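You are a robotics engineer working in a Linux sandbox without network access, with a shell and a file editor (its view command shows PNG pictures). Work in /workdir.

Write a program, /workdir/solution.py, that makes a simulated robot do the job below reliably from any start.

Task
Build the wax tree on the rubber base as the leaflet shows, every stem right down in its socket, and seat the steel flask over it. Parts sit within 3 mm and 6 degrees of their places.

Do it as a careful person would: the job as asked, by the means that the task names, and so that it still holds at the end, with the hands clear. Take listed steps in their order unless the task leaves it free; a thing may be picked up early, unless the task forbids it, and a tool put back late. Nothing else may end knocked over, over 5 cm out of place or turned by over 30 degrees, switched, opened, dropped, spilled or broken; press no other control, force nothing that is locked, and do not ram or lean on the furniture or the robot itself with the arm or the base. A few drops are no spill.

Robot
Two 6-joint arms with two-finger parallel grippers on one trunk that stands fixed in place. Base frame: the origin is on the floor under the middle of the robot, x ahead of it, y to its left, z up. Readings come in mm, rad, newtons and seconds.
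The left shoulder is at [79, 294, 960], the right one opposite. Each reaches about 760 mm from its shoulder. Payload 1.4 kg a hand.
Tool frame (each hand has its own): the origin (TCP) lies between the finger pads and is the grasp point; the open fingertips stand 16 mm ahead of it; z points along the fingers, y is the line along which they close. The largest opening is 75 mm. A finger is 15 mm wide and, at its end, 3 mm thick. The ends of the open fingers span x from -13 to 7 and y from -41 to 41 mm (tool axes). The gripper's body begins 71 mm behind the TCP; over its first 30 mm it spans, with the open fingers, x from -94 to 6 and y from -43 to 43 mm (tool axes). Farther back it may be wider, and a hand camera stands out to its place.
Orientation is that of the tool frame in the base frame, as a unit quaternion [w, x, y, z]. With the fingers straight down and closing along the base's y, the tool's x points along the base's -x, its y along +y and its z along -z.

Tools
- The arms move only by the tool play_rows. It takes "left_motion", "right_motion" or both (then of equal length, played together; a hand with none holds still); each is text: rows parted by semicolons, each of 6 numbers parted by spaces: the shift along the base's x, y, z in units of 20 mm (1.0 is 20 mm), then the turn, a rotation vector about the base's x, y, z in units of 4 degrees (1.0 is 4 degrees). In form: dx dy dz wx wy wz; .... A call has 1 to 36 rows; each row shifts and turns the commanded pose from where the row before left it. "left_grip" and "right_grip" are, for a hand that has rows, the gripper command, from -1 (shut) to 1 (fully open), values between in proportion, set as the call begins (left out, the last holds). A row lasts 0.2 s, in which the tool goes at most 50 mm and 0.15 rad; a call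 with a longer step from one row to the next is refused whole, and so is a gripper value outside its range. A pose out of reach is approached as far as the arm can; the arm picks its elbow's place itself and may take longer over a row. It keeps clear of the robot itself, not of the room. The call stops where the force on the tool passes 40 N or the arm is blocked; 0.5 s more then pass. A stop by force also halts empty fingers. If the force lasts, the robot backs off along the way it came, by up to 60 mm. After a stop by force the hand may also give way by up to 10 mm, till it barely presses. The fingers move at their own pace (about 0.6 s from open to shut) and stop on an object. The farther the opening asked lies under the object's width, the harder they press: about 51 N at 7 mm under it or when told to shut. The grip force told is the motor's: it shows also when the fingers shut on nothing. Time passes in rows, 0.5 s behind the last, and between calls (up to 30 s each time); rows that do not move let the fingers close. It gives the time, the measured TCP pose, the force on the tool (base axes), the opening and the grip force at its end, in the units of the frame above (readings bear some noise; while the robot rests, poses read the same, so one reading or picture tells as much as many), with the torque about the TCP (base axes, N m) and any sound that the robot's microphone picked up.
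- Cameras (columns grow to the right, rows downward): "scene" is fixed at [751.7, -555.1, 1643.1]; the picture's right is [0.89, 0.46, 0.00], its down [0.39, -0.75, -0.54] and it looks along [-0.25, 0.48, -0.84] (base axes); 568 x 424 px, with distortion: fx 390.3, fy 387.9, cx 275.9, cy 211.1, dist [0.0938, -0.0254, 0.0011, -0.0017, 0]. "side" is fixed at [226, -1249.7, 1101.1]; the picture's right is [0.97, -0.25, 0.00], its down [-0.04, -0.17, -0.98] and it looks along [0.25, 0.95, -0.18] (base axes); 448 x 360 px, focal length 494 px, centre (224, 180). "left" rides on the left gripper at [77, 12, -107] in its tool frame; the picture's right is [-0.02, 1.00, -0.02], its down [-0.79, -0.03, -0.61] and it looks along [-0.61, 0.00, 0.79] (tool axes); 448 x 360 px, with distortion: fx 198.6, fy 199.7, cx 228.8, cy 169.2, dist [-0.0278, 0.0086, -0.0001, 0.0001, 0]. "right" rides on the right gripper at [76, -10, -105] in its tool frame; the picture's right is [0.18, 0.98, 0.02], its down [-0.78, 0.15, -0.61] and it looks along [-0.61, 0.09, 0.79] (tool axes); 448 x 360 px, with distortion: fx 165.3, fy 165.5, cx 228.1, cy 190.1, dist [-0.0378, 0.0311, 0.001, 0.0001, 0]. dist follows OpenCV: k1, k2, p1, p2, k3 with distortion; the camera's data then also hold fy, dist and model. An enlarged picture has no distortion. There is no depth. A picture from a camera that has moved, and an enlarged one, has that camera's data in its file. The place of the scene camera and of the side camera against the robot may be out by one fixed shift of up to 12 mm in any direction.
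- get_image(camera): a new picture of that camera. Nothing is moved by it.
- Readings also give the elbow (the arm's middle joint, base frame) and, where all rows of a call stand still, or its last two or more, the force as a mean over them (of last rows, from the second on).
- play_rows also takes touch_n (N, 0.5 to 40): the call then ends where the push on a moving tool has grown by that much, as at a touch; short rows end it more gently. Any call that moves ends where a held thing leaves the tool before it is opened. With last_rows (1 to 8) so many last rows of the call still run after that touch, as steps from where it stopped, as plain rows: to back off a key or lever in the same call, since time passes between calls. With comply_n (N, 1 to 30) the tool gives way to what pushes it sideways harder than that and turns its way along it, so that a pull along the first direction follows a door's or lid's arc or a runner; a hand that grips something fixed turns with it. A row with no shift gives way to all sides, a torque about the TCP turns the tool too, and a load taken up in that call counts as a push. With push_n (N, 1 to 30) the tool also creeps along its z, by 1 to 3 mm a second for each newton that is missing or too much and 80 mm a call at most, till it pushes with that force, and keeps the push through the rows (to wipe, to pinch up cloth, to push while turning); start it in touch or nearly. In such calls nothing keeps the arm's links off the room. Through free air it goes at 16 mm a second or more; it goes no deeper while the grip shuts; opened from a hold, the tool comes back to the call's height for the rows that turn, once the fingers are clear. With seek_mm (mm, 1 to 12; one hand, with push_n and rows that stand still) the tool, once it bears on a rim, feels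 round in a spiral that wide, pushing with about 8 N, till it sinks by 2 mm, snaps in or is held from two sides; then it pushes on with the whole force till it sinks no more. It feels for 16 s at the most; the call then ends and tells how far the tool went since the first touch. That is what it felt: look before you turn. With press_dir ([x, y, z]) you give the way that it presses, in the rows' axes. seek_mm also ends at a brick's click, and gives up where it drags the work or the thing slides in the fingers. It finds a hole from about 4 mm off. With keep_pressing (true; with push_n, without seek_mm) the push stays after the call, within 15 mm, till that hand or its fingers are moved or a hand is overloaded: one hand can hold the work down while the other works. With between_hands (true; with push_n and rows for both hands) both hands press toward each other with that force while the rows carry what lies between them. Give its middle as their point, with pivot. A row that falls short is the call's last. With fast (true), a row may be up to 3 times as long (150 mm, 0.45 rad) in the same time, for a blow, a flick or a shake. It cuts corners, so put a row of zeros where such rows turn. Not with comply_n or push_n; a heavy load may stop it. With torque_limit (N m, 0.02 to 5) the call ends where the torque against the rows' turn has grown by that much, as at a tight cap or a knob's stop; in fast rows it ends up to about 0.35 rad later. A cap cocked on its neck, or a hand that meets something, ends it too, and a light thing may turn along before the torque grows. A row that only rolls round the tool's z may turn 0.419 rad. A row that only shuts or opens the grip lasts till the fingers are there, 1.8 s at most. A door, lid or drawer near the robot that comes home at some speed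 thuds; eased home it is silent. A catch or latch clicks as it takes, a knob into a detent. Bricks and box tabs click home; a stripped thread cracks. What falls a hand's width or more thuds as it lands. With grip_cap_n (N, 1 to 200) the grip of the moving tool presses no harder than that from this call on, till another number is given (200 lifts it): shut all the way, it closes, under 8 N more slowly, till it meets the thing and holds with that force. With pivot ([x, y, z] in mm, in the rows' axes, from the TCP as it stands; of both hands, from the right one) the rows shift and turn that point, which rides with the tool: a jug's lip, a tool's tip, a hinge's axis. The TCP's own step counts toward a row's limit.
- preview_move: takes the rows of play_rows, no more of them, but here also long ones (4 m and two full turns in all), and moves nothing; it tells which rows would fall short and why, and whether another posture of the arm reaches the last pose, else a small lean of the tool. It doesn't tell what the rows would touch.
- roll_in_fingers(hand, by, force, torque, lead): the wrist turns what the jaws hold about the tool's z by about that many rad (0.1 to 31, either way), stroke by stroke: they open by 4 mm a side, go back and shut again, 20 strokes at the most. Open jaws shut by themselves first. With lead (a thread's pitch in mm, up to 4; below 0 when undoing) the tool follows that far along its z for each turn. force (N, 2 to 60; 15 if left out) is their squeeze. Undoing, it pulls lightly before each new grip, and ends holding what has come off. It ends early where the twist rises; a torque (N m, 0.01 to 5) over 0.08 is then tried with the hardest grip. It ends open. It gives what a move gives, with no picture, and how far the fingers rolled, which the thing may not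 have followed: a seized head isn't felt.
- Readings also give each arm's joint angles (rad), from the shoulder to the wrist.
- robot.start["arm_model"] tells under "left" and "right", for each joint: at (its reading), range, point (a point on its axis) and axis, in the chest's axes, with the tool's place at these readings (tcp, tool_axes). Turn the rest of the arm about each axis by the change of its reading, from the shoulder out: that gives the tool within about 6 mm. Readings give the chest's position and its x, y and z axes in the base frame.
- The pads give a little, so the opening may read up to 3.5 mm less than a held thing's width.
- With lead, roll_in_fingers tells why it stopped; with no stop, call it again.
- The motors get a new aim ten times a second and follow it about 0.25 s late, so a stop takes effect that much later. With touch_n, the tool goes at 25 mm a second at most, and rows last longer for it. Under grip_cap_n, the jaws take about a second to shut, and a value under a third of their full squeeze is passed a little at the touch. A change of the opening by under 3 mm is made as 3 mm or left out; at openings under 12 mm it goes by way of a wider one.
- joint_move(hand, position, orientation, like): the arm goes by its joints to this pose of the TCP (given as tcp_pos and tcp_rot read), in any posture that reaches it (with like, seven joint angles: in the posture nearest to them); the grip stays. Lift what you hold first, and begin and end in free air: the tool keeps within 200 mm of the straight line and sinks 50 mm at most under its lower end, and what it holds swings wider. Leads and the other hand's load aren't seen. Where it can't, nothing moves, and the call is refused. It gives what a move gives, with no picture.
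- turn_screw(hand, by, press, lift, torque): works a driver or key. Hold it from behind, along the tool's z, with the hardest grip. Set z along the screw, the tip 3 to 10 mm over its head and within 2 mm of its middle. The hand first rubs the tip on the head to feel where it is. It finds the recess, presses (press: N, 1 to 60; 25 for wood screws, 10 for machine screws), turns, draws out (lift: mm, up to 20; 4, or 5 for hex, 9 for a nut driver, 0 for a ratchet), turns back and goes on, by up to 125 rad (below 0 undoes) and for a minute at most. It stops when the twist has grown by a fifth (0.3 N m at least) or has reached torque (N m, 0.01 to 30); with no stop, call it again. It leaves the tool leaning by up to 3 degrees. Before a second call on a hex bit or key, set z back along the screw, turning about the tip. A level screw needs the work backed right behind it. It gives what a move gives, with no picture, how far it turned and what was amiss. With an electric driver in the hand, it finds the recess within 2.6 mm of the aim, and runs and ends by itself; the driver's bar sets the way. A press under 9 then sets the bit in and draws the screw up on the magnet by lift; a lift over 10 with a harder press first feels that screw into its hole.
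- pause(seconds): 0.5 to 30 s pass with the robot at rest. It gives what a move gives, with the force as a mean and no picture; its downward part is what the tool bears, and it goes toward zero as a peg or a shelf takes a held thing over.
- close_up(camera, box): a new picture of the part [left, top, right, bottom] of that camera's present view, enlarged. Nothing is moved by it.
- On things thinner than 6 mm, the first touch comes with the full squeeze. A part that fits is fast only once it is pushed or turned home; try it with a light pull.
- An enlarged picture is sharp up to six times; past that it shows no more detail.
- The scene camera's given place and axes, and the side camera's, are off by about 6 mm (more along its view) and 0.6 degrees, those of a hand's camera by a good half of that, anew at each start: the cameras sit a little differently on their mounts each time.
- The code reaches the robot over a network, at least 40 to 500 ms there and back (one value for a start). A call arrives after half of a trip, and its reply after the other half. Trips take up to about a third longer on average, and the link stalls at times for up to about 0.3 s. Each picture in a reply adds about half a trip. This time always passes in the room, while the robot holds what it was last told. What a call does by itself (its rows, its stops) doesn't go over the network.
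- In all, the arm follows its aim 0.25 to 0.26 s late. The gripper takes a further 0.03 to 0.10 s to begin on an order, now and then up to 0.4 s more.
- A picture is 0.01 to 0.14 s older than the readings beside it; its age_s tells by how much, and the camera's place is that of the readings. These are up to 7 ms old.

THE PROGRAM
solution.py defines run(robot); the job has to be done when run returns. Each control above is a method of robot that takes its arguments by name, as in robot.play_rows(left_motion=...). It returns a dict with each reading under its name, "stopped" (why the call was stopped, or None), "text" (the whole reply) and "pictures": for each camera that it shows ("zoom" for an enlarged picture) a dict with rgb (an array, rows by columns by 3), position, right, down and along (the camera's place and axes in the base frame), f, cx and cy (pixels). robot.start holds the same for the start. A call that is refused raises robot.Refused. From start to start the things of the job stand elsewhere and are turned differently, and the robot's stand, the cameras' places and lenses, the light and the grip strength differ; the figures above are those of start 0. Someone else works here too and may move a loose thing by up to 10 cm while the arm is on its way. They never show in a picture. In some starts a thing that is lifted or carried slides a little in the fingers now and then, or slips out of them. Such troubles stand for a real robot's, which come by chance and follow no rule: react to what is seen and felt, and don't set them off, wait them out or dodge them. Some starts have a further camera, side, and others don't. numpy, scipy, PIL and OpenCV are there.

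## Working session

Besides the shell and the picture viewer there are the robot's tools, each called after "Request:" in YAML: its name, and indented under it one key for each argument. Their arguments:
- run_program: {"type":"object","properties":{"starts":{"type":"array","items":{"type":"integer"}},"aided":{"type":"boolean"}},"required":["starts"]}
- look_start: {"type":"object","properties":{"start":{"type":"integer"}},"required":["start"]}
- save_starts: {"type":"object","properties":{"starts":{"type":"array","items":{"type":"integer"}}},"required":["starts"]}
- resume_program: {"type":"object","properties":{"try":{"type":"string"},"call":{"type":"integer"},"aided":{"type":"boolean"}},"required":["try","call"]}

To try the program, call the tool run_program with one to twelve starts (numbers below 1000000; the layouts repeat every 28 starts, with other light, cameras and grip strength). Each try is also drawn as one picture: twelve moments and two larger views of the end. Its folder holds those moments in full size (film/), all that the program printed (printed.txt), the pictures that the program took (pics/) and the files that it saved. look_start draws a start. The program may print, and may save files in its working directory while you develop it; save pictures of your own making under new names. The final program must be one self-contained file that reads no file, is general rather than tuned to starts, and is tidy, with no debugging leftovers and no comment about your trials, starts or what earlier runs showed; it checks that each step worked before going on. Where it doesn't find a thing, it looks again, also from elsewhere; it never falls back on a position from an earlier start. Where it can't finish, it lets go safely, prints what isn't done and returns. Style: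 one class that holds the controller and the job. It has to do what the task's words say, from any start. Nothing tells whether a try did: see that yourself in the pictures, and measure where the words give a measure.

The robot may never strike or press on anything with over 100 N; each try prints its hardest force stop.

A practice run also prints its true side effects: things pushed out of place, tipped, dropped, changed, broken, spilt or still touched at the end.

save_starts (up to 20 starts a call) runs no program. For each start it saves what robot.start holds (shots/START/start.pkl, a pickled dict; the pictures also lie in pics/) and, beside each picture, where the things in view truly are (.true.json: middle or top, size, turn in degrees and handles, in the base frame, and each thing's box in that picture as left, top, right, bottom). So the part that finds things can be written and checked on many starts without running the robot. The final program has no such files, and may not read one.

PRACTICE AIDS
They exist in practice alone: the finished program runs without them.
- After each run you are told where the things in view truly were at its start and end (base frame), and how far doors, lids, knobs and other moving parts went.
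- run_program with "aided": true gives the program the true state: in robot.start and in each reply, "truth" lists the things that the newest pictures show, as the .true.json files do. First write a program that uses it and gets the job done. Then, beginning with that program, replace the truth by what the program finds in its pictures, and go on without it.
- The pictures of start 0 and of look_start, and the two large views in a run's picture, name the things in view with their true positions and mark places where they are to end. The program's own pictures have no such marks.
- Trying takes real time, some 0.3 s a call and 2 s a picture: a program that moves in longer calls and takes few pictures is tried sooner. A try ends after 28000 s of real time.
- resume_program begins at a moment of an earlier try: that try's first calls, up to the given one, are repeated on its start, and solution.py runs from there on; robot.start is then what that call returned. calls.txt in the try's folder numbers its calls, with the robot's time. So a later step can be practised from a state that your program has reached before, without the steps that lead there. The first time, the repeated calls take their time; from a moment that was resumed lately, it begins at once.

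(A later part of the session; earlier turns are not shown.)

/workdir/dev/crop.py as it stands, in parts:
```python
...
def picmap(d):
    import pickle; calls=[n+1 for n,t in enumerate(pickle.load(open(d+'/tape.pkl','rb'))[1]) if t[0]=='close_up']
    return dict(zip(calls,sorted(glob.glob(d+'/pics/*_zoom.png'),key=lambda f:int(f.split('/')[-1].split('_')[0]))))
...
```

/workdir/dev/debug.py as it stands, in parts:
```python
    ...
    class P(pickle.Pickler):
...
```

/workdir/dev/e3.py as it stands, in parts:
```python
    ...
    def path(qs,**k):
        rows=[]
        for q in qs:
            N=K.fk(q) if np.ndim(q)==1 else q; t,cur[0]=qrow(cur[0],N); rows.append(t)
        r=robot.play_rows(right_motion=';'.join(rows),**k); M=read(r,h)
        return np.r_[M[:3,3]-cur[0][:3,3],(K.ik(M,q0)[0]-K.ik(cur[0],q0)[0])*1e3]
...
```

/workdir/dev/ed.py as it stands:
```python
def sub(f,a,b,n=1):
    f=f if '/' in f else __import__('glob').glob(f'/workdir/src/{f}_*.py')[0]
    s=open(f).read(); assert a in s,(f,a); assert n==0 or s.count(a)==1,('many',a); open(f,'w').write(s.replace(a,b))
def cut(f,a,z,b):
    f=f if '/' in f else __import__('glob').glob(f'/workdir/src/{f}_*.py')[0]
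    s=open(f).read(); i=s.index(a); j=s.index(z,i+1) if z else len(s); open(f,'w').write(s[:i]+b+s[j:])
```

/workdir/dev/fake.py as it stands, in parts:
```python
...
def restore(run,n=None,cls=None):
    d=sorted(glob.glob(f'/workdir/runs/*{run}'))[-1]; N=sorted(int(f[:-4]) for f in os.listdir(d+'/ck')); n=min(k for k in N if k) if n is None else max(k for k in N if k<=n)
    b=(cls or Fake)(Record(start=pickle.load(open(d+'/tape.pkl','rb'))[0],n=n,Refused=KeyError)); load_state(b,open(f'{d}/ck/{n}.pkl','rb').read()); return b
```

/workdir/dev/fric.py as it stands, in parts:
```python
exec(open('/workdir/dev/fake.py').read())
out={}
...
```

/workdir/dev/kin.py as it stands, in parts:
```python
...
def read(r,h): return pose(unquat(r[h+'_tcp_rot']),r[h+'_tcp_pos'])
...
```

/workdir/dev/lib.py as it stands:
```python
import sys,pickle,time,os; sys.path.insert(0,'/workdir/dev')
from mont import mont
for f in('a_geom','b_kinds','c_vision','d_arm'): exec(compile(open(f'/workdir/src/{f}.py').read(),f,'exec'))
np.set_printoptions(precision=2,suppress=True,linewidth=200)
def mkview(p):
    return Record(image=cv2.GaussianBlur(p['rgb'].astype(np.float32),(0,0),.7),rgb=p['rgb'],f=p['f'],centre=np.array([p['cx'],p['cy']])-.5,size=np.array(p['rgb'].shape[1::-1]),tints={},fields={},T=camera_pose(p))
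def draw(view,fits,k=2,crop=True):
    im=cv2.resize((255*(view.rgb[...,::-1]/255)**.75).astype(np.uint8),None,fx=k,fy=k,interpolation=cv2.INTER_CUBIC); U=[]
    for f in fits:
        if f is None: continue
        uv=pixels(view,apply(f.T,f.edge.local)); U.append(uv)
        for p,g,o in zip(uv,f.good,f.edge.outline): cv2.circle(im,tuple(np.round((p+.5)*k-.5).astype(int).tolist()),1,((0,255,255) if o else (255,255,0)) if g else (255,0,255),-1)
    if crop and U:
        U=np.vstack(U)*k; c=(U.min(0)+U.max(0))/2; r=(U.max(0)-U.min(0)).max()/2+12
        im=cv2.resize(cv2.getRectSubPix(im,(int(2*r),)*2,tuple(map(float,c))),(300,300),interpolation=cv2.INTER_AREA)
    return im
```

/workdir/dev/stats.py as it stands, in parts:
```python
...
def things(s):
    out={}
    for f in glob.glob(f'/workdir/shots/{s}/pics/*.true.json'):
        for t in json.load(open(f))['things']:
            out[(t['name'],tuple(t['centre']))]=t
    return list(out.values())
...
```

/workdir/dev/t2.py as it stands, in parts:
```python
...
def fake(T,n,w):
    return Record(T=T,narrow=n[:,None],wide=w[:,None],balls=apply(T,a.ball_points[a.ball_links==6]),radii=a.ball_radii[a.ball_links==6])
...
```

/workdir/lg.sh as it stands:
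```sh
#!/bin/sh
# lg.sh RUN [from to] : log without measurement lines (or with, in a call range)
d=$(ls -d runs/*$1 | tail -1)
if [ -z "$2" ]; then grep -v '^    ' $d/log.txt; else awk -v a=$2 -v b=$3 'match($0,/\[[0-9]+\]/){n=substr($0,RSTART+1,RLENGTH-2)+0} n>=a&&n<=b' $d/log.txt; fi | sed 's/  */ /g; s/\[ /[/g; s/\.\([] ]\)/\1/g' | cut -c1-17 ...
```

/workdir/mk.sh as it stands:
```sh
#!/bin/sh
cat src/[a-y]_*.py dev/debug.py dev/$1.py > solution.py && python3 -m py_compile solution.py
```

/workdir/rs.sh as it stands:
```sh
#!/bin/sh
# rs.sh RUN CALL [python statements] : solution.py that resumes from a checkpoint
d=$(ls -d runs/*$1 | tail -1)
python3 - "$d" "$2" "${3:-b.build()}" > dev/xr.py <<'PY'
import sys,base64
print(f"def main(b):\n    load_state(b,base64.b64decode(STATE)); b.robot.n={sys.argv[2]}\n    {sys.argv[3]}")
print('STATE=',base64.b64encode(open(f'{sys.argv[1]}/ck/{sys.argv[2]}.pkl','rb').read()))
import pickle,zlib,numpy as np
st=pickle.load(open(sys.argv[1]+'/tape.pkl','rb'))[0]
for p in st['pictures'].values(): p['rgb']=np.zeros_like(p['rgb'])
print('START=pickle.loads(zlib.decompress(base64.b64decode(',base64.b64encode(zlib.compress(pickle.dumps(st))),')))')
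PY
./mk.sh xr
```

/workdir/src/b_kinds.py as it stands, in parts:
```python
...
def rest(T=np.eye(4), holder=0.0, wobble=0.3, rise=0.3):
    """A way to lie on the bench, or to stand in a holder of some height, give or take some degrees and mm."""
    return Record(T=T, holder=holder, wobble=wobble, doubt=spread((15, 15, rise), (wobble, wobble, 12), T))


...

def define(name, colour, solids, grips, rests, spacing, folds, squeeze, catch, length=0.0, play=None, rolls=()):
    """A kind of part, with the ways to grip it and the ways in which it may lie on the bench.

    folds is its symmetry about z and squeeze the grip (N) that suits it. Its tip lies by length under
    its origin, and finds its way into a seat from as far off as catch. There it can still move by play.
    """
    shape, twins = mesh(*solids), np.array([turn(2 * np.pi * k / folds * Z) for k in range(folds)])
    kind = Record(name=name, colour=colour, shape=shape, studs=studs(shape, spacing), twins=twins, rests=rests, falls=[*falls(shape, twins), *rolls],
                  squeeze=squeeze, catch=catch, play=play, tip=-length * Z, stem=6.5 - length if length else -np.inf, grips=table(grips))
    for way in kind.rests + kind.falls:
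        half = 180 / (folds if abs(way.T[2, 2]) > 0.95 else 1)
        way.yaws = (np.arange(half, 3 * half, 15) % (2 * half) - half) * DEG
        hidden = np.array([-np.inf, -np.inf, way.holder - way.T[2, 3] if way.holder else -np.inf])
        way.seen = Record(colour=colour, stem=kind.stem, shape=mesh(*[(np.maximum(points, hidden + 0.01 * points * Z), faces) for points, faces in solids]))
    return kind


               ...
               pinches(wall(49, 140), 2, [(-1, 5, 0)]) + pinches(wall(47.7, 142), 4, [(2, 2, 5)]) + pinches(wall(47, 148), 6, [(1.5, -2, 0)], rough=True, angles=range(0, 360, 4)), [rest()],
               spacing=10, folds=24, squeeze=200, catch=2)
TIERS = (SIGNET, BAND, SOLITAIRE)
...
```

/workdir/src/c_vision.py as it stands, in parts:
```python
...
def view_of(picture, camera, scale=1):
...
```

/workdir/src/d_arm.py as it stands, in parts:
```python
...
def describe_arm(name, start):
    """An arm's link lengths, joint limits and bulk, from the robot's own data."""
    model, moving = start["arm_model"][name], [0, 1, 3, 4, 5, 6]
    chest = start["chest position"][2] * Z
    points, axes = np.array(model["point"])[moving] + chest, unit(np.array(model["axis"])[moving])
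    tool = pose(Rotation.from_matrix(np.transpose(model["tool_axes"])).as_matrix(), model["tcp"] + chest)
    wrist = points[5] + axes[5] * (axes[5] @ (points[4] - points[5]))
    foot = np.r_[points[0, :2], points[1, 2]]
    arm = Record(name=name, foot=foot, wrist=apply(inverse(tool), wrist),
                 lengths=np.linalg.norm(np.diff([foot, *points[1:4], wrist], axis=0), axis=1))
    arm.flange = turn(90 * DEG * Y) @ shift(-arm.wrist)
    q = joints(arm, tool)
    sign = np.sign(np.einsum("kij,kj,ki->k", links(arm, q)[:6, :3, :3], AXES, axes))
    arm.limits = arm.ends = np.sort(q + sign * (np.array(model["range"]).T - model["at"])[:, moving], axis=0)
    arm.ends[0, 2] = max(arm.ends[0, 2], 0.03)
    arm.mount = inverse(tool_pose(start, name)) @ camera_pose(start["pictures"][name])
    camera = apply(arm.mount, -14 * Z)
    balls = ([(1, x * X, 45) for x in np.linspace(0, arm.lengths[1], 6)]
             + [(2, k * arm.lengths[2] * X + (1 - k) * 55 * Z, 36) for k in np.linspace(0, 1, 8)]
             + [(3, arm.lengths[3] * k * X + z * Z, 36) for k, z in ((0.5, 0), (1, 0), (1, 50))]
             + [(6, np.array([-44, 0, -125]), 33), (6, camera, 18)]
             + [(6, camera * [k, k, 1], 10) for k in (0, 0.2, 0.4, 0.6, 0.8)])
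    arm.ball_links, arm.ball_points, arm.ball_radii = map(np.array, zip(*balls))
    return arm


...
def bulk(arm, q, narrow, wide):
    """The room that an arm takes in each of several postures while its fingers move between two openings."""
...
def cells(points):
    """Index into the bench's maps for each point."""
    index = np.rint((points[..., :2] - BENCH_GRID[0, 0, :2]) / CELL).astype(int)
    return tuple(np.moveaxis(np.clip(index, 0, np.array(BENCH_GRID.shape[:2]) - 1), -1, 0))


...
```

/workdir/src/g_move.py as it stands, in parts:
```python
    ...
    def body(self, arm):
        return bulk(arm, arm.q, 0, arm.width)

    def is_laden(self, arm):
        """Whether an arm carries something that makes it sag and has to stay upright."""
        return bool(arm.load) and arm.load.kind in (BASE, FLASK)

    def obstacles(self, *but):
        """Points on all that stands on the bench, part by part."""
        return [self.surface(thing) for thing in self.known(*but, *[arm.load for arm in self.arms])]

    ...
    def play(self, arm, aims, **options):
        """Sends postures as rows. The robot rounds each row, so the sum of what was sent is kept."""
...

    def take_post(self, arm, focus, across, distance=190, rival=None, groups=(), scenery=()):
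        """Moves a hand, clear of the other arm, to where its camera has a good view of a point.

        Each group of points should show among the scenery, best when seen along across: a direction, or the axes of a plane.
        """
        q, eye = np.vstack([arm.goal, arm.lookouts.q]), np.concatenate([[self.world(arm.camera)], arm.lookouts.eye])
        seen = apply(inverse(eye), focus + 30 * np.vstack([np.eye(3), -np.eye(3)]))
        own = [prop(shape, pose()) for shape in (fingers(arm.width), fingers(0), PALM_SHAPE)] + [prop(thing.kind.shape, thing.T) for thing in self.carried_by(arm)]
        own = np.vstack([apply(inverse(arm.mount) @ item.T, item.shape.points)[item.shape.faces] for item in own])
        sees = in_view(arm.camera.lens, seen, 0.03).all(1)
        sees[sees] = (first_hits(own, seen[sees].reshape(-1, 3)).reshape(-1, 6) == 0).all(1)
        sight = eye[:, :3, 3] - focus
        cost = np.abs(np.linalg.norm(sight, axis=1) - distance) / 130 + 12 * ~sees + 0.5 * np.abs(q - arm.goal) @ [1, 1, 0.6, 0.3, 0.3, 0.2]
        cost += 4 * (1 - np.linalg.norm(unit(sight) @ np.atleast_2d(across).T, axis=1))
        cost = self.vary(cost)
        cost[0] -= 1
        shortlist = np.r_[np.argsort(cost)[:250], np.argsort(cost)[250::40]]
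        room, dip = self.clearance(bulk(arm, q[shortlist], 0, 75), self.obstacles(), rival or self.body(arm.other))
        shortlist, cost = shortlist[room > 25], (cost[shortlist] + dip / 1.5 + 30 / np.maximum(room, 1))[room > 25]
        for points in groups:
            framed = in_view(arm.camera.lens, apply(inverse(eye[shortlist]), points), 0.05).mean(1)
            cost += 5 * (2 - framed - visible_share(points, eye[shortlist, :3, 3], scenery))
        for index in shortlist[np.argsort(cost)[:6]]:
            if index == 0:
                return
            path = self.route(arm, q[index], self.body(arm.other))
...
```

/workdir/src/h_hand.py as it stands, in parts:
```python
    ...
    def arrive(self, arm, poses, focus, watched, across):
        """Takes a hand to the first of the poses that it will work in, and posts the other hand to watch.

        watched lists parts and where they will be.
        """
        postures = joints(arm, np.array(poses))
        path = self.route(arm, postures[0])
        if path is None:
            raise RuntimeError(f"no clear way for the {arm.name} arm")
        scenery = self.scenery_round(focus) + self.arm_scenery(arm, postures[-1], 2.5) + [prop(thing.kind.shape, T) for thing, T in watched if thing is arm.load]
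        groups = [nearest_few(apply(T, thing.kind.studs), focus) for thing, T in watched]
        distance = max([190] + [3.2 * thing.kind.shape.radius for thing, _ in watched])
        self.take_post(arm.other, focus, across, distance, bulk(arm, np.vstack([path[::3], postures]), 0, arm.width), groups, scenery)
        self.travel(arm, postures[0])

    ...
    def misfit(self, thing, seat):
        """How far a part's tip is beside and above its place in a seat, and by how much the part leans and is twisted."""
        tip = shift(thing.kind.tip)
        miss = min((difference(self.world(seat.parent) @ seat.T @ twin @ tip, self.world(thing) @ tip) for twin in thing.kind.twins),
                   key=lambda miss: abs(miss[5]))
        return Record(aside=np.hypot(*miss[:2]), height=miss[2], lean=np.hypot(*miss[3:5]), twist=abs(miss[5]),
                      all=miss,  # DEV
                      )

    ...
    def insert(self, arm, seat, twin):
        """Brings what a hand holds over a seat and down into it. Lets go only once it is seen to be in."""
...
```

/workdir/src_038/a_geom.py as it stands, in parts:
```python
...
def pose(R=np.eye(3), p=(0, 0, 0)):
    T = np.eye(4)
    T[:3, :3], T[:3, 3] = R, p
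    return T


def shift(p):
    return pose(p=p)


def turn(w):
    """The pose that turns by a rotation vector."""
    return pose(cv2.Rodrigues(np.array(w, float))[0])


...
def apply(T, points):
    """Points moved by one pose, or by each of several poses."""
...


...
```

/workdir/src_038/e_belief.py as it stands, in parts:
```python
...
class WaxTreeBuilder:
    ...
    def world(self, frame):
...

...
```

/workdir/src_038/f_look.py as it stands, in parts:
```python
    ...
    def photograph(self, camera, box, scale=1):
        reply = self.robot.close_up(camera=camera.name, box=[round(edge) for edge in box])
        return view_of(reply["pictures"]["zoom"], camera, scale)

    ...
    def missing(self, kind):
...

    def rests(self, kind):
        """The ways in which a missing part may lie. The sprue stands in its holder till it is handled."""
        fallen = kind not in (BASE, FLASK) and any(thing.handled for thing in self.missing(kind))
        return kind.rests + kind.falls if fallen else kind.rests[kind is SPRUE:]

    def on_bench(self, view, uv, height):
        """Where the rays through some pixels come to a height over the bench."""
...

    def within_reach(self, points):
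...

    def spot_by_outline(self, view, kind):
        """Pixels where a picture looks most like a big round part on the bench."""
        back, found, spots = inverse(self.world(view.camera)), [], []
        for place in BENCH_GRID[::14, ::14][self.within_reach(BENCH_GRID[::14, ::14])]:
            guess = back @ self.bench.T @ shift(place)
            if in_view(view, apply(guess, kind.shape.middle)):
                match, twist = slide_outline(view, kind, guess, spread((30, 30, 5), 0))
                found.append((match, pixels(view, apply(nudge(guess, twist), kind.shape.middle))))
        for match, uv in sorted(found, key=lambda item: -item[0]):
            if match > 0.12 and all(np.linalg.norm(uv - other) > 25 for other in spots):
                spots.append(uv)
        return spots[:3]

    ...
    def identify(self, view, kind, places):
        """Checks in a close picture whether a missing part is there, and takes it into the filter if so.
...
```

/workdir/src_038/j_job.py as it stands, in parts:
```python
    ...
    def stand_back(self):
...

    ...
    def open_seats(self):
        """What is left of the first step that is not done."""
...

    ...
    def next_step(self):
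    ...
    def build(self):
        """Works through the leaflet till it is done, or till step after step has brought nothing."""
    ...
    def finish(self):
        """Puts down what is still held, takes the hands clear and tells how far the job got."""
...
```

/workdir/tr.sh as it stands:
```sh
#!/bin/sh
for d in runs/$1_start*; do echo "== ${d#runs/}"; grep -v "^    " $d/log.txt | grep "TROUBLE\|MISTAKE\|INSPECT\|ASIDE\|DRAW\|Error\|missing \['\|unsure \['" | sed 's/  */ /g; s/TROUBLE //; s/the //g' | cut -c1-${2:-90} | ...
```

View /workdir/v/a.png

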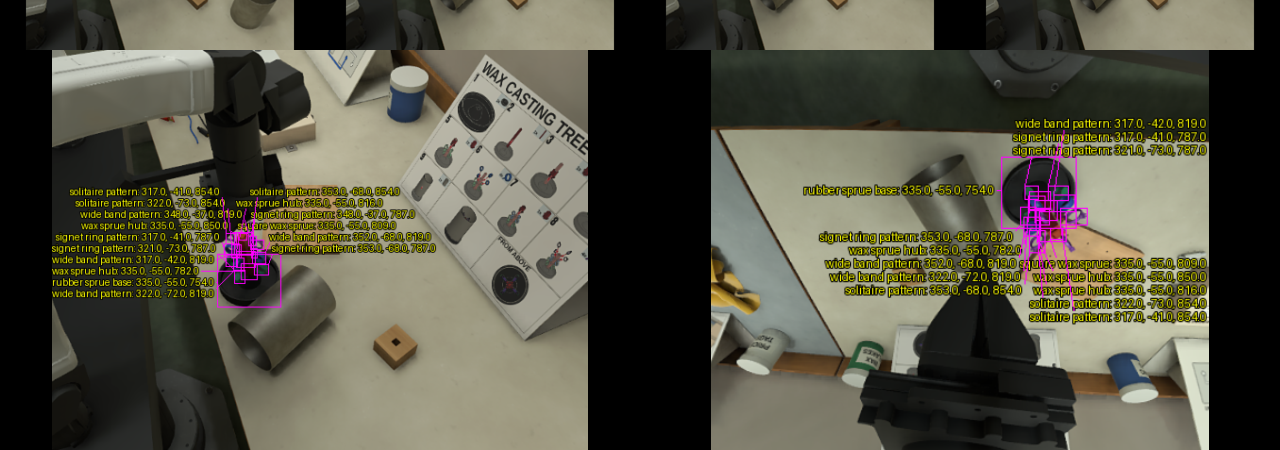

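```bash
cd /workdir && export OMP_NUM_THREADS=1; python3 - <<'E'
exec(open('/workdir/dev/ed.py').read())
sub('b','length=0.0, play=None, rolls=()):','length=0.0, play=None, rolls=(), flips=()):')
sub('b','''    folds is its symmetry about z and squeeze the grip (N) that suits it. Its tip lies by length under
    its origin, and finds its way into a seat from as far off as catch. There it can still move by play.
''','''    folds is its symmetry about z, flips are its other symmetries, and squeeze is the grip (N) that suits it. Its tip lies
    by length under its origin, and finds its way into a seat from as far off as catch. There it can still move by play.
''')
sub('b','np.array([turn(2 * np.pi * k / folds * Z) for k in range(folds)])','np.array([flip @ turn(2 * np.pi * k / folds * Z) for flip in (pose(), *flips) for k in range(folds)])')
sub('b','spacing=10, folds=24, squeeze=200, catch=2)','spacing=10, folds=24, squeeze=200, catch=2, flips=[shift(150 * Z) @ turn(np.pi * X)])')
sub('h','key=lambda miss: abs(miss[5]))','key=lambda miss: miss[3:] @ miss[3:])')
sub('f','fallen = kind not in (BASE, FLASK) and','fallen = kind is not BASE and')
sub('f','''        for place in BENCH_GRID[::14, ::14][self.within_reach(BENCH_GRID[::14, ::14])]:
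            guess = back @ self.bench.T @ shift(place)
''','''        poses = [pose()] + [turn(yaw * Z) @ rest.T for rest in self.rests(kind) if rest.T[2, 2] < 0.5 for yaw in rest.yaws[rest.yaws >= 0]]
        for place, T in itertools.product(BENCH_GRID[::14, ::14][self.within_reach(BENCH_GRID[::14, ::14])], poses):
            guess = back @ self.bench.T @ shift(place) @ T
''')
E
sed -n '/^import io, zlib/,/^LOG = open/p' dev/debug.py; cat dev/x6.py; grep -n "def run" -A22 dev/debug.py
```

```text
import io, zlib, base64
def shared():
    S = {}
    for k in set(PARTS):
        S[k.name] = k
        for i, r in enumerate(k.rests+k.falls): S[k.name, i] = r
    return S
def seat_table(things):
    return [sprue_seat(things[0]), flask_seat(things[0])]+[hub_seat(things[2], i) for i in range(3)]+[x for h in things[3:6] for k in TIERS for x in ring_seats(h, k)]
def dump_state(b):
    ids = {id(v): k for k, v in shared().items()}; ids.update({id(a.lookouts): 'none' for a in b.arms}); ids[id(Record)] = 'Record'; f = io.BytesIO()
    class P(pickle.Pickler):
        def persistent_id(_, o): return ids.get(id(o))
    P(f).dump(({k: v for k, v in vars(b).items() if k not in ('robot', 'film', 'meas', 'arr', 'cases', 'last_fit', 'pending')}, seat_table(b.things))); return zlib.compress(f.getvalue())
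def load_state(b, data):
    S = shared() | {'none': None, 'Record': Record}; L = [a.lookouts for a in b.arms]
    class U(pickle.Unpickler):
        def persistent_load(_, k): return S[k]
    V, old = U(io.BytesIO(zlib.decompress(data))).load(); fresh = b.frames; vars(b).update(V); new = dict(zip(old, seat_table(b.things)))
    for f, g in zip(b.frames, fresh):
        for k, v in vars(g).items(): vars(f).setdefault(k, v)
    for t in b.things:
        if not hasattr(t, 'witness'): t.witness, t.sure = np.zeros(3), t.found
    b.surveyed = V.get('surveyed', True)
    for a, l in zip(b.arms, L): a.lookouts = l; vars(a).setdefault('free_trim', a.trim)
    for t in b.things:
        for k in ('seat', 'bound_for'):
            if getattr(t, k, None) in new: setattr(t, k, new[getattr(t, k)])
LOG = open('log.txt', 'w')
def main(b):
    try: b.build()
    finally: b.finish()
97:def run(robot):
98-    tap = Tap(robot); t0 = time.time(); b = Dbg(tap)
99-    try: main(b)
100-    except Exception: log(traceback.format_exc()); print(traceback.format_exc().strip().split('\n')[-1])
101-    finally:
102-        if 'truth' in robot.start:
103-            for c in ('left', 'right', 'scene'): tap.get_image(camera=c)
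104-        print('seated', sum(t.seated for t in b.things[1:]), f'calls {tap.n} time {time.time()-t0:.0f} wait {tap.wait:.0f}')
105-        pickle.dump(b.film, open('film.pkl', 'wb')); pickle.dump(b.cases, open('cases.pkl', 'wb')); pickle.dump(b.arr, open('arr.pkl', 'wb')); pickle.dump(b.meas, open('meas.pkl', 'wb')); pickle.dump((tap.start, tap.tape), open('tape.pkl', 'wb'))
```

```bash
cd /workdir && export OMP_NUM_THREADS=1; cat > dev/t1.py <<'E'
exec(open('/workdir/dev/fake.py').read())
sys.path.insert(0,'/workdir/dev'); from crop import picmap
VERB=1
print([(f.T[2,:3].round(2).tolist(),f.T[2,3].round(),len(f.yaws)) for f in FLASK.falls])
b=restore('038_start60',1078); P=picmap('runs/038_start60'); st,T=pickle.load(open('runs/038_start60/tape.pkl','rb')); A=[]
for n in range(1079,1098):
    name,k,r=T[n-1]
    if name=='close_up' and k['box'][:2]==[0,0] and k['box'][2]>440:
        p=dict(r['pictures']['zoom']); p['rgb']=cv2.imread(P[n])[...,::-1].copy(); cam=next(f for f in b.frames if getattr(f,'lens',None) and f.name==k['camera'])
        v=view_of(p,cam,2); t=time.time(); S=b.spot_by_outline(v,FLASK); print(n,cam.name,np.round(S),round(time.time()-t))
        im=v.rgb[...,::-1].copy()
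        for i,s in enumerate(S): cv2.putText(im,str(i),tuple(int(x) for x in s),0,1.5,(0,0,255),3)
        A.append(cv2.resize(im,(400,320)))
cv2.imwrite('v/a.png',np.hstack(A))
E
python3 dev/t1.py
```

```text
[([-0.88, -0.47, -0.0], np.float64(57.0), 24), ([-0.0, 0.0, -1.0], np.float64(157.0), 1)]
1080 left [[770. 659.]
 [676. 467.]
 [793. 683.]] 1
1082 left [[770. 659.]
 [698. 458.]
 [791. 681.]] 1
1083 left [[768. 659.]
 [694. 457.]
 [791. 681.]] 0
1084 right [[828.  24.]
 [818.  -0.]
 [637. 298.]] 0
1092 scene [[763.  11.]
 [399.  53.]
 [501.  64.]] 1
1097 side [[205. 343.]
 [390. 427.]
 [368. 342.]] 1
```

View /workdir/v/a.png

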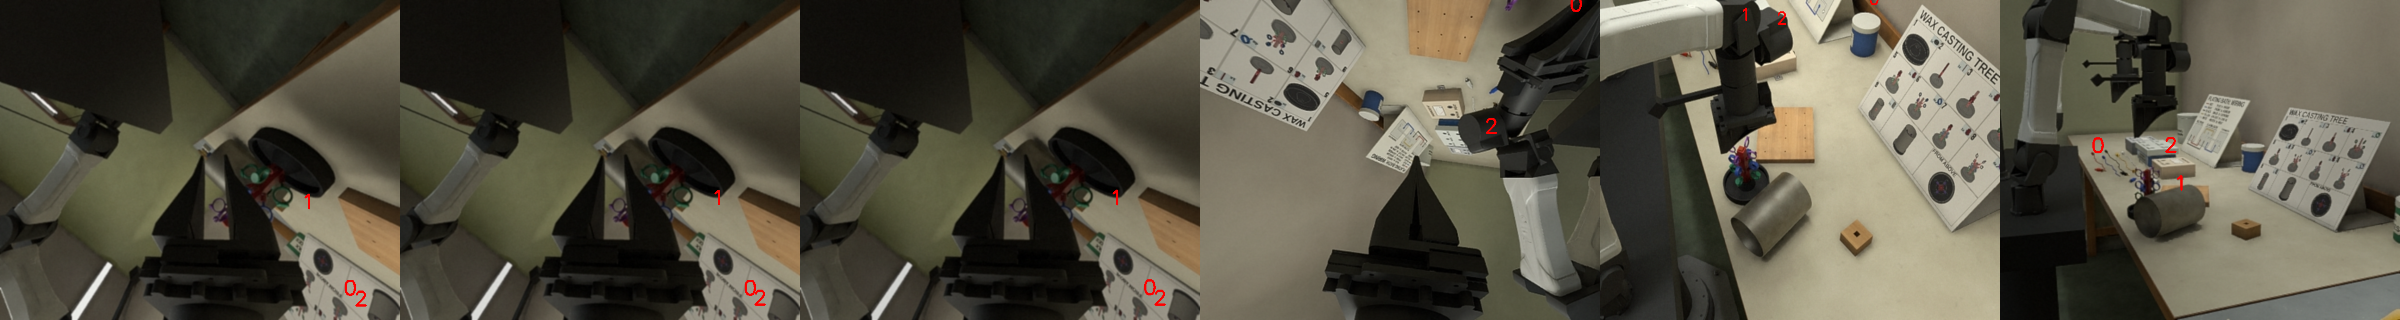

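```bash
cd /workdir && export OMP_NUM_THREADS=1; sed -i 's/if rest.T\[2, 2\] < 0.5 for yaw/if abs(rest.T[2, 2]) < 0.5 for yaw/' src/f_look.py; sed -i "s/; P=picmap/; b.lose(b.things[1]); P=picmap/; s/range(1079,1098)/(1092,1097)/" dev/t1.py; cat >> dev/t1.py <<'E'
E
python3 - <<'E'
s=open('/workdir/dev/t1.py').read()
s=s.replace("        im=v.rgb","""        for uv in S*bool(b.missing(FLASK)):
            places=[b.on_bench(v,uv,apply(r.T,r.seen.shape.middle)[2])[0] for r in b.rests(FLASK)]; ok=b.identify(v,FLASK,places); print(ok,b.last_fit and b.last_fit.quality,b.world(b.things[1]).round(2)[:3,2:].T)
            if ok: break
        im=v.rgb""")
s+='''
b.stand_back()
for i in range(5):
    t=time.time()
    try: b.next_step()
    except RuntimeError as e: print('T',e); b.failures+=1
    print('   t',round(time.time()-t,1))
    if not b.open_seats(): break
'''
open('/workdir/dev/t1.py','w').write(s)
E
python3 dev/t1.py | grep -v "dock\|closed\|in hand"
```

```text
[([-0.88, -0.47, -0.0], np.float64(57.0), 24), ([-0.0, 0.0, -1.0], np.float64(157.0), 1)]
1092 scene [[763.  11.]
 [258. 194.]
 [920. 100.]] 11
False 0.620253164556962 [[ -0.12  -0.05   0.99]
 [475.01 -74.9  944.1 ]]
False 0.5056179775280899 [[ -0.12  -0.05   0.99]
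 [475.01 -74.9  944.1 ]]
False 0.4420289855072464 [[ -0.12  -0.05   0.99]
 [475.01 -74.9  944.1 ]]
1097 side [[383. 473.]
 [ 69. 608.]
 [118. 472.]] 10
False 0.6715328467153284 [[ -0.12  -0.05   0.99]
 [475.01 -74.9  944.1 ]]
False 0.5523255813953488 [[ -0.12  -0.05   0.99]
 [475.01 -74.9  944.1 ]]
True 0.7595419847328244 [[   1.     -0.02   -0.  ]
 [  15.22 -151.8   798.86]]
costs [1000.] [1000.]
INSPECT flask
T no hand could take the flask
   t 0.6
costs [1000.] [1000.]
INSPECT flask
T no hand could take the flask
   t 0.3
costs [1000.] [1000.]
INSPECT flask
T no hand could take the flask
   t 0.4
costs [1000.] [1000.]
INSPECT flask
T no hand could take the flask
   t 0.3
costs [1000.] [1000.]
INSPECT flask
T no hand could take the flask
   t 0.4
```

```bash
cd /workdir && export OMP_NUM_THREADS=1; python3 - <<'E'
exec(open('/workdir/dev/ed.py').read())
sub('f','''        poses = [pose()] + [turn(yaw * Z) @ rest.T for rest in self.rests(kind) if abs(rest.T[2, 2]) < 0.5 for yaw in rest.yaws[rest.yaws >= 0]]
        for place, T in itertools.product(BENCH_GRID[::14, ::14][self.within_reach(BENCH_GRID[::14, ::14])], poses):
            guess = back @ self.bench.T @ shift(place) @ T
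''','''        places = BENCH_GRID[::14, ::14][self.within_reach(BENCH_GRID[::14, ::14])]
        lying = [shift(place) @ turn(yaw * Z) @ rest.T for rest in self.rests(kind) if abs(rest.T[2, 2]) < 0.5 for yaw in rest.yaws for place in places]
        for T in [*map(shift, places), *[T for T in lying if np.mean(self.bare[cells(apply(T, kind.studs))] > 0) > 0.7]]:
            guess = back @ self.bench.T @ T
''')
sub('f','most like a big round part on the bench.','most like a big round part that stands on the bench, or lies where it was bare.')
E
python3 dev/t1.py | grep -v "dock\|closed\|in hand"
```

```text
[([-0.88, -0.47, -0.0], np.float64(57.0), 24), ([-0.0, 0.0, -1.0], np.float64(157.0), 1)]
1092 scene [[763.  11.]
 [488. 563.]
 [399.  53.]] 10
False 0.620253164556962 [[ -0.12  -0.05   0.99]
 [475.01 -74.9  944.1 ]]
True 0.8005464480874317 [[   0.85    0.53    0.  ]
 [ 306.82 -213.9   789.09]]
1097 side [[205. 343.]
 [390. 427.]
 [368. 342.]] 1
costs [11.] [11.]
PICK flask [ 371. -174.  789.] left 4 [ -0.9  -0.   -0.5 125.   47.7  73. ] pitch 38
   t 1.2
  direct 2.3 passing inf relay inf
INSERT flask left [0. 0. 1.]
T no clear way for the left arm
   t 2.1
  direct 5.0 passing inf relay inf
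INSERT flask left [0. 0. 1.]
T no clear way for the left arm
   t 2.1
  direct 4.2 passing inf relay inf
INSERT flask left [0. 0. 1.]
   t 2.3
```

```bash
cd /workdir && sed -n '/^LOG = open/,/^def run/p' dev/debug.py | cut -c1-220 | head -48; ./rs.sh 038_start60 1078 "b.build(); b.finish()"; ls -la solution.py
```

```text
LOG = open('log.txt', 'w')
def log(*a): print(*a, file=LOG, flush=True)
def draw(view, fits, k=1):
    im = cv2.resize((255*(view.rgb[..., ::-1]/255)**.75).astype(np.uint8), None, fx=k, fy=k, interpolation=cv2.INTER_CUBIC)
    for f in fits:
        if f is None: continue
        for p, g, o in zip(pixels(view, apply(f.T, f.edge.local)), f.good, f.edge.outline):
            cv2.circle(im, tuple(np.round((p+.5)*k-.5).astype(int).tolist()), 0 if g else 1, ((0, 255, 255) if o else (255, 255, 0)) if g else (255, 0, 255), -1)
    return im
class Tap:
    def __init__(s, robot): s.r = robot; s.start = globals().get('START', robot.start); s.Refused = robot.Refused; s.n = 0; s.tape = []; s.wait = 0
    def __getattr__(s, name):
        def call(**k):
            s.n += 1; t = time.time()
            try: r = getattr(s.r, name)(**k)
            except s.Refused as e:
                s.tape.append((name, k, str(e))); log(f'[{s.n}] refused', name, e); raise
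            finally: s.wait += time.time()-t
            s.tape.append((name, k, {a: ({c: {x: y for x, y in p.items() if x != 'rgb'} for c, p in b.items()} if a == 'pictures' else b) for a, b in r.items() if a != 'text'}))
            if r.get('stopped') or 'out of reach' in r['text'] or 'sound' in r['text'] or 'heard' in r['text']: log(f'[{s.n}] !!', [l for l in r['text'].split('\n') if not l.startswith(('left_', 'right_', 'chest', 'clock
            return r
        return call
class Dbg(WaxTreeBuilder):
    def __init__(s, robot):
        s.film = {}; s.meas = []; s.arr = []; s.cases = []; super().__init__(robot)
    def checkpoint(s):
        os.makedirs('ck', exist_ok=True); open(f'ck/{s.robot.n}.pkl', 'wb').write(dump_state(s)); log(f'  ck [{s.robot.n}]')
        if s.failures > MAXFAIL: raise KeyError('gave up')
    def note_fit(s, arm, thing, seat):
        m = s.misfit(thing, seat).all; log(f'  fit [{s.robot.n}]', m[:3].round(1), (m[3:]/DEG).round(1), 'F', np.round(s.reply[arm.name+'_ft_force']), 'lag', difference(tool_at(arm, arm.goal), arm.T)[:3].round(1))
    def note_arrival(s, arm, start): s.pending = (arm, start)
    def observe(s, arm, *things, **k):
        r = super().observe(arm, *things, **k)
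        if getattr(s, 'pending', None):
            a, st = s.pending; s.pending = None; s.arr.append(dict(n=s.robot.n, arm=a.name, start=st, goal=a.goal, trim=a.trim, lead=a.lead, read=a.read, q=a.q, err=a.errors.copy(), J=a.motion[:, :6]))
        return r
    def keep(s, view, tag):
        view.fits = getattr(view, 'fits', [])+[s.last_fit]; view.tags = getattr(view, 'tags', [])+[tag]
        s.film[view.n] = (view.camera.name+' '+' '.join(view.tags), cv2.imencode('.jpg', draw(view, view.fits), [1, 88])[1].tobytes())
    def photograph(s, *a, **k):
        v = super().photograph(*a, **k); v.n = s.robot.n; return v
    def track(s, view, thing):
        s.quiet = True; s.tries = 0
        if SAVE:
            g, J = s.relation(thing, view.camera); m = s.middle(thing); eye = s.world(view.camera)
            s.cases.append((view.n, view.camera.name, thing.kind.name, g, J@s.doubt@J.T, eye, m, [(i.shape.points, i.shape.faces, i.T, i.colour, i.middle, i.radius) for i in s.scenery(view.camera) if i.owner is not thing
        ok = super().track(view, thing); s.quiet = False; s.report(view, thing, thing.kind, ok); return ok
    def measure(s, view, frame, kind, *a, **k):
-rw-r--r-- 1 agent agent 400569 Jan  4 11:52 solution.py
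```

Request:
resume_program:
  try: "038_start60"
  call: 1078

```text
start 60: the program ran to its end; ended at 2518 s after 178 calls; force stops 0; side effects: none; picture: runs/041_start60/film.png
truly, at the start (base frame, mm): rubber sprue base middle [499.0, -176.0, 754.0], turned -176.0 degrees; square wax sprue middle [541.0, -265.0, 811.0], turned -159.0 degrees; wax sprue hub middle [318.0, -143.0, 760.0], turned 62.0 degrees; signet ring pattern middle [296.0, 20.0, 746.0], turned 141.0 degrees; signet ring pattern middle [396.0, -202.0, 746.0], turned -14.0 degrees; signet ring pattern middle [611.0, 116.0, 746.0], turned -136.0 degrees; signet ring pattern middle [405.0, -138.0, 746.0], turned -94.0 degrees; wax sprue hub middle [454.0, -307.0, 760.0], turned 150.0 degrees; wide band pattern middle [504.0, -8.0, 768.0], turned -11.0 degrees; wide band pattern middle [477.0, 91.0, 768.0], turned -170.0 degrees; wide band pattern middle [516.0, 34.0, 768.0], turned -107.0 degrees; wide band pattern middle [539.0, 119.0, 768.0], turned 33.0 degrees; wax sprue hub middle [591.0, -20.0, 760.0], turned 179.0 degrees; solitaire pattern middle [454.0, 6.0, 768.0], turned 158.0 degrees; solitaire pattern middle [465.0, 48.0, 768.0], turned 136.0 degrees; solitaire pattern middle [527.0, 77.0, 768.0], turned -101.0 degrees
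truly, at the end (base frame, mm): rubber sprue base middle [334.0, -54.0, 754.0], turned 143.0 degrees; square wax sprue middle [335.0, -54.0, 809.0], turned -127.0 degrees; wax sprue hub middle [334.0, -54.0, 850.0], turned 53.0 degrees; signet ring pattern middle [353.0, -68.0, 787.0], turned -37.0 degrees; signet ring pattern middle [321.0, -72.0, 787.0], turned 53.0 degrees; signet ring pattern middle [316.0, -40.0, 787.0], turned 143.0 degrees; signet ring pattern middle [348.0, -36.0, 787.0], turned 53.0 degrees; wax sprue hub middle [334.0, -54.0, 782.0], turned 53.0 degrees; wide band pattern middle [352.0, -67.0, 819.0], turned -37.0 degrees; wide band pattern middle [347.0, -37.0, 819.0], turned -127.0 degrees; wide band pattern middle [317.0, -41.0, 819.0], turned 143.0 degrees; wide band pattern middle [322.0, -72.0, 819.0], turned -127.0 degrees; wax sprue hub middle [334.0, -54.0, 816.0], turned -127.0 degrees; solitaire pattern middle [352.0, -67.0, 854.0], turned 143.0 degrees; solitaire pattern middle [321.0, -72.0, 854.0], turned 53.0 degrees; solitaire pattern middle [317.0, -41.0, 854.0], turned 143.0 degrees
The tree is built and the flask is seated.
seated 17 calls 1256 time 577 wait 462
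```

```bash
cd /workdir; export OMP_NUM_THREADS=1
./lg.sh 041_start60 | grep -v "dock \[\| ck \[" | cut -c1-120 | head -70; python3 - <<'E'
import cv2,glob,numpy as np
F=sorted(glob.glob('/workdir/runs/041_start60/film/*.png')); print([f[-10:] for f in F])
im=cv2.imread('/workdir/runs/041_start60/film.png'); h=im.shape[0]
cv2.imwrite('/workdir/v/a.png',im[int(h*.4):])
E
```

```text
SEARCH flask
 bearings left 1 1
 bearings right False 0
 bearings scene False 0
costs [12] [12]
PICK flask [370 -175 791] left 4 [0.9 0 0.5 -4.9 47.7 -2 ] pitch 35
TROUBLE [1107] the left hand does not get round the flask
costs [13] [13]
PICK flask [374 -189 792] left 4 [0.8 0 0.6 -4.1 47.7 -3.1] pitch 18
TROUBLE [1118] the flask lies otherwise than it seemed
costs [20] [20]
PICK flask [373 -189 792] right 4 [-0.9 0 -0.5 125 47.7 73 ] pitch 6
 closed 5.0 50.2
 in hand [2.9 -0.2 1.2 1.9 -2.1 -3.7]
 direct 3.1 passing inf relay inf
INSERT flask right [0 0 1]
TROUBLE [1140] the flask is not where it was
 turn 0.8 5 1.03 0.8
ASIDE flask 1.1618374551616668
SEARCH flask
 bearings left False 0
costs [6] [6]
PICK flask [432 -116 793] right 2 [-0.6 0 -0.8 89 49 112.2] pitch 40
TROUBLE [1159] the flask lies otherwise than it seemed
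costs [8] [8]
PICK flask [430 -117 793] right 2 [-0.6 -0 -0.8 89 -49 112.2] pitch 19
 closed 3.8 50.2
 in hand [-1.2 -0.8 -0 -0.8 0.5 0.3]
 direct 8.2 passing inf relay inf
INSERT flask right [0 0 1]
[1179] !! ["right joints allow a turn about the tool's z of: [0.524, -3.665]", 'stopped in row 7 (right hand): the held 
TROUBLE [1180] the right arm was stopped: stopped in row 7 (right hand): the held thing left the tool; the commanded pos
SEARCH flask
 bearings left 1 1
 bearings right False 0
 bearings scene False 0
costs [5] [5]
PICK flask [480 -176 815] right 2 [-0.6 0 -0.8 89 49 112.2] pitch 50
 closed 4.2 50.2
 in hand [0.6 0.8 0.6 1.3 0.6 2.1]
 direct 6.9 passing inf relay inf
INSERT flask right [0 0 1]
 END -15.9 171.1 171.1 105.1
TROUBLE [1211] no clear way for the right arm
 turn 3.75 0 3.75 1.19
 direct 9.2 passing inf relay inf
INSERT flask right [0 0 1]
 fit [1220] [-13.9 -19.4 147.4] [-2.6 1.9 1.8] F [1 1 -3] lag [15.3 1 -3.5]
 fit [1223] [-0.2 -2.9 131.3] [-0.5 -0.3 0.5] F [2 -1 -4] lag [2.6 -0.4 1 ]
 fit [1226] [-0.9 0.7 103.5] [-0.2 -0.1 0.2] F [-1 -0 -4] lag [1 1.3 2.3]
 fit [1229] [-0.3 -1.5 75.4] [-0.4 0.1 0.2] F [0 -1 -4] lag [1.7 -0.3 1.8]
 fit [1232] [1.5 0.4 50.2] [-0.1 -0.1 -0.3] F [0 -0 -4] lag [-1 -0.7 0.4]
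 fit [1235] [-0 0.3 22.4] [0.1 -0 -0.1] F [0 -0 -5] lag [-0.3 0.1 -0.4]
 fit [1238] [0.3 1 15.8] [0.2 -0.1 -0 ] F [1 0 -5] lag [-0.3 0.2 0.5]
 fit [1241] [0 0.8 11.7] [0.3 -0 -0.2] F [-0 -2 -2] lag [-2 0.4 -1.9]
 fit [1245] [-0.3 -0.7 8.4] [-0 -0.3 0 ] F [-2 -2 -6] lag [0.5 0.9 -0.7]
 fit [1248] [-0.2 0.2 0.4] [0.2 -0.2 -0.1] F [-1 -1 -1] lag [-1.2 0.9 -2.1]
 fit [1253] [-0.1 0.2 0.2] [-0.1 -0.1 -0.5] F [0 -1 -2] lag [4.2 -2.1 1.1]
['/00_0s.png', '01_45s.png', '2_106s.png', '3_225s.png', '4_365s.png', '5_572s.png', '6_833s.png', '_1031s.png', '_1269s.png', '_1659s.png', '_2055s.png', '_2518s.png']
```

View /workdir/v/a.png

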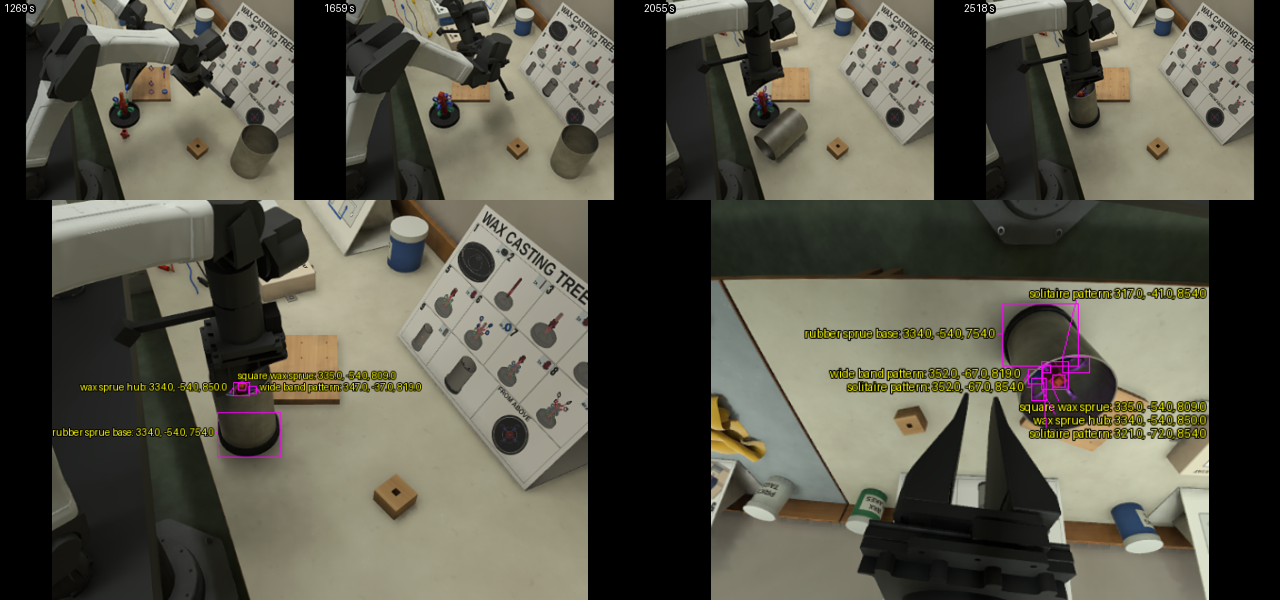

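```bash
cd /workdir && python3 - <<'E'
exec(open('/workdir/dev/ed.py').read())
sub('g','rival=None, groups=(), scenery=()):','rival=None, groups=(), scenery=(), loads=()):')
sub('g','"""Moves a hand, clear of the other arm, to','"""Moves a hand, clear of the other arm and of where its load will be, to')
sub('g','0, 75), self.obstacles(), rival or','0, 75), [*self.obstacles(), *loads], rival or')
sub('h','''        self.take_post(arm.other, focus, across, distance, bulk(arm, np.vstack([path[::3], postures]), 0, arm.width), groups, scenery)
''','''        body = bulk(arm, np.vstack([path[::3], postures]), 0, arm.width)
        self.take_post(arm.other, focus, across, distance, body, groups, scenery, apply(body.T @ arm.load.T, arm.load.kind.studs) if self.is_laden(arm) else ())
''')
E
./tr.sh 038 70 | grep -v "^==" | cut -c1-700 | sed -n '1p;3p;4p;9p;10p;11p'; ./lg.sh 038_start61 | grep -v " ck \[" | awk '/INSERT sprue/{p=1} p' | head -42 | cut -c1-120
```

```text
[720] wide band sits badly;
MISTAKE sprue [ 713. -122. 821.] False;MISTAKE sprue [ 312. -268. 822.] False;[276] right arm does not reach that far;ASIDE sprue inf;[282] no place to put sprue;ASIDE sprue 1.7951169074538953;[300] a sprue was missing;[311] sprue is not where it was;[376] right hand does not get round sprue;[624] right hand did not get hold of signet ring;[1193] left hand does not get round solitaire;ASIDE solitaire 1.0226404320683358;[1237] left hand does not get round solitaire;[1296] a solitaire was missing;[1429] flask sits badly;
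[595] right hand does not get round signet ring;[1190] base is not where it was;[1212] base is not to be seen;
missing [] unsure ['flask'];[359] right hand did not get hold of signet ring;INSPECT signet ring;[576] no hand could take signet ring;INSPECT signet ring;[585] no hand could take signet ring;[1105] solitaire is not where it was;[1115] solitaire lies otherwise than it seemed;INSPECT flask;[1212] no hand could take flask;
MISTAKE hub [ 424. -187. 754.] False;[380] left arm does not reach that far;[442] left hand does not get round signet ring;[541] signet ring lies otherwise than it seemed;[606] left hand does not get round signet ring;
[180] hub is not where it was;[648] hub does not go in;[648] right arm does not reach that far;[1703] solitaire lies otherwise than it seemed;
INSERT sprue right [0 -0 1]
 fit [205] [2 -2.6 37.9] [0.1 -0.2 -0.4] F [0 -1 2] lag [0.5 -1.6 -1.8]
 fit [208] [2.8 2.9 21.7] [0.2 0.2 0 ] F [-0 1 1] lag [-3.6 -2.9 2.5]
 fit [211] [-0.1 0.6 18.7] [-0.2 -0 0 ] F [-2 -0 2] lag [-1.2 0.2 0.9]
 fit [214] [-0.1 0.7 14.9] [-0.3 0.7 0.4] F [-0 -1 3] lag [-5.4 -0.5 -0.2]
 fit [218] [1.5 1.1 15.8] [-1.1 -0.8 0.9] F [-2 1 -1] lag [-5.4 -0.8 2.6]
 fit [222] [3.3 1.3 16.6] [-1.1 -1 0.8] F [-0 0 0] lag [-6.8 -2.2 2.7]
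 fit [226] [-1.2 2.1 19.1] [-0.1 0.1 0.5] F [-0 -0 1] lag [-1.9 1.2 1.8]
 fit [229] [0.6 -0 17.2] [-0.4 -0.1 0.1] F [-0 2 0] lag [0.6 -0.4 0.8]
 fit [232] [1.2 1.6 14.9] [0.6 -0.2 0.4] F [0 -1 3] lag [-3.9 -1 0.6]
 fit [236] [3.5 0.5 16.2] [-1 -1.1 1.2] F [-2 0 1] lag [-5.1 -2.1 2.1]
 fit [240] [-0.3 -0.6 16.4] [-0.5 -0.1 0.6] F [-0 0 0] lag [1.2 0.2 0.4]
 fit [243] [-0 0.7 14.2] [0.2 -0.2 0.9] F [-2 -1 3] lag [-2.6 -0.1 0.8]
 fit [247] [0.1 0.2 14.9] [-0.5 -0.6 1.3] F [-0 1 0] lag [-4.4 -0.1 2.2]
 fit [251] [1.2 1.9 16.4] [-0.7 -0.9 2.2] F [-2 1 0] lag [-6.2 -0.8 3.6]
 fit [255] [-1.3 0.4 16.3] [0 0.1 0.6] F [0 0 3] lag [1.1 1.6 0.4]
 fit [258] [-0.6 0.4 17.7] [-0.2 -0.1 0.2] F [0 0 1] lag [0.2 1 0.4]
 fit [261] [0.3 1.3 15.3] [0.7 -0.2 1 ] F [-2 -1 3] lag [-4.5 0.1 0.2]
 fit [265] [3.1 1.6 17.6] [-0.3 -1 1.6] F [-2 0 0] lag [-5.3 -1.6 2 ]
 fit [269] [-0.7 0 17.5] [0.1 -0.2 0.9] F [0 0 1] lag [-0.7 1.1 -0.3]
 fit [272] [-0.2 1 15 ] [0.1 -0.1 1.4] F [-2 -2 6] lag [-5 0.7 0.6]
 fit [276] [3.2 -4.9 17.3] [-6.4 -0.1 2.5] F [0 2 2] lag [-4.1 -2 3 ]
TROUBLE [276] the right arm does not reach that far
 turn 3.13 0 3.13 1.28
 direct inf passing inf relay inf
ASIDE sprue inf
TROUBLE [282] no place to put the sprue
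 turn 1.63 0 1.63 1.0
 direct inf passing inf relay inf
ASIDE sprue 1.7951169074538953
SEARCH sprue
 bearings left 5 5
TROUBLE [300] a sprue was missing
costs [9] [9]
PICK sprue [336 -98 751] right 9.9 [-0.8 0 -0.6 54.6 -0 57 ] pitch 50
 turn 0.62 12 0.76 -0.05
TROUBLE [311] the sprue is not where it was
SEARCH sprue
 bearings left 5 5
costs [53] [53]
PICK sprue [484 -252 750] right 9.9 [-1 0 0.2 69.9 0 -0.2] pitch 80
 turn 3.38 0 3.38 0.62
```

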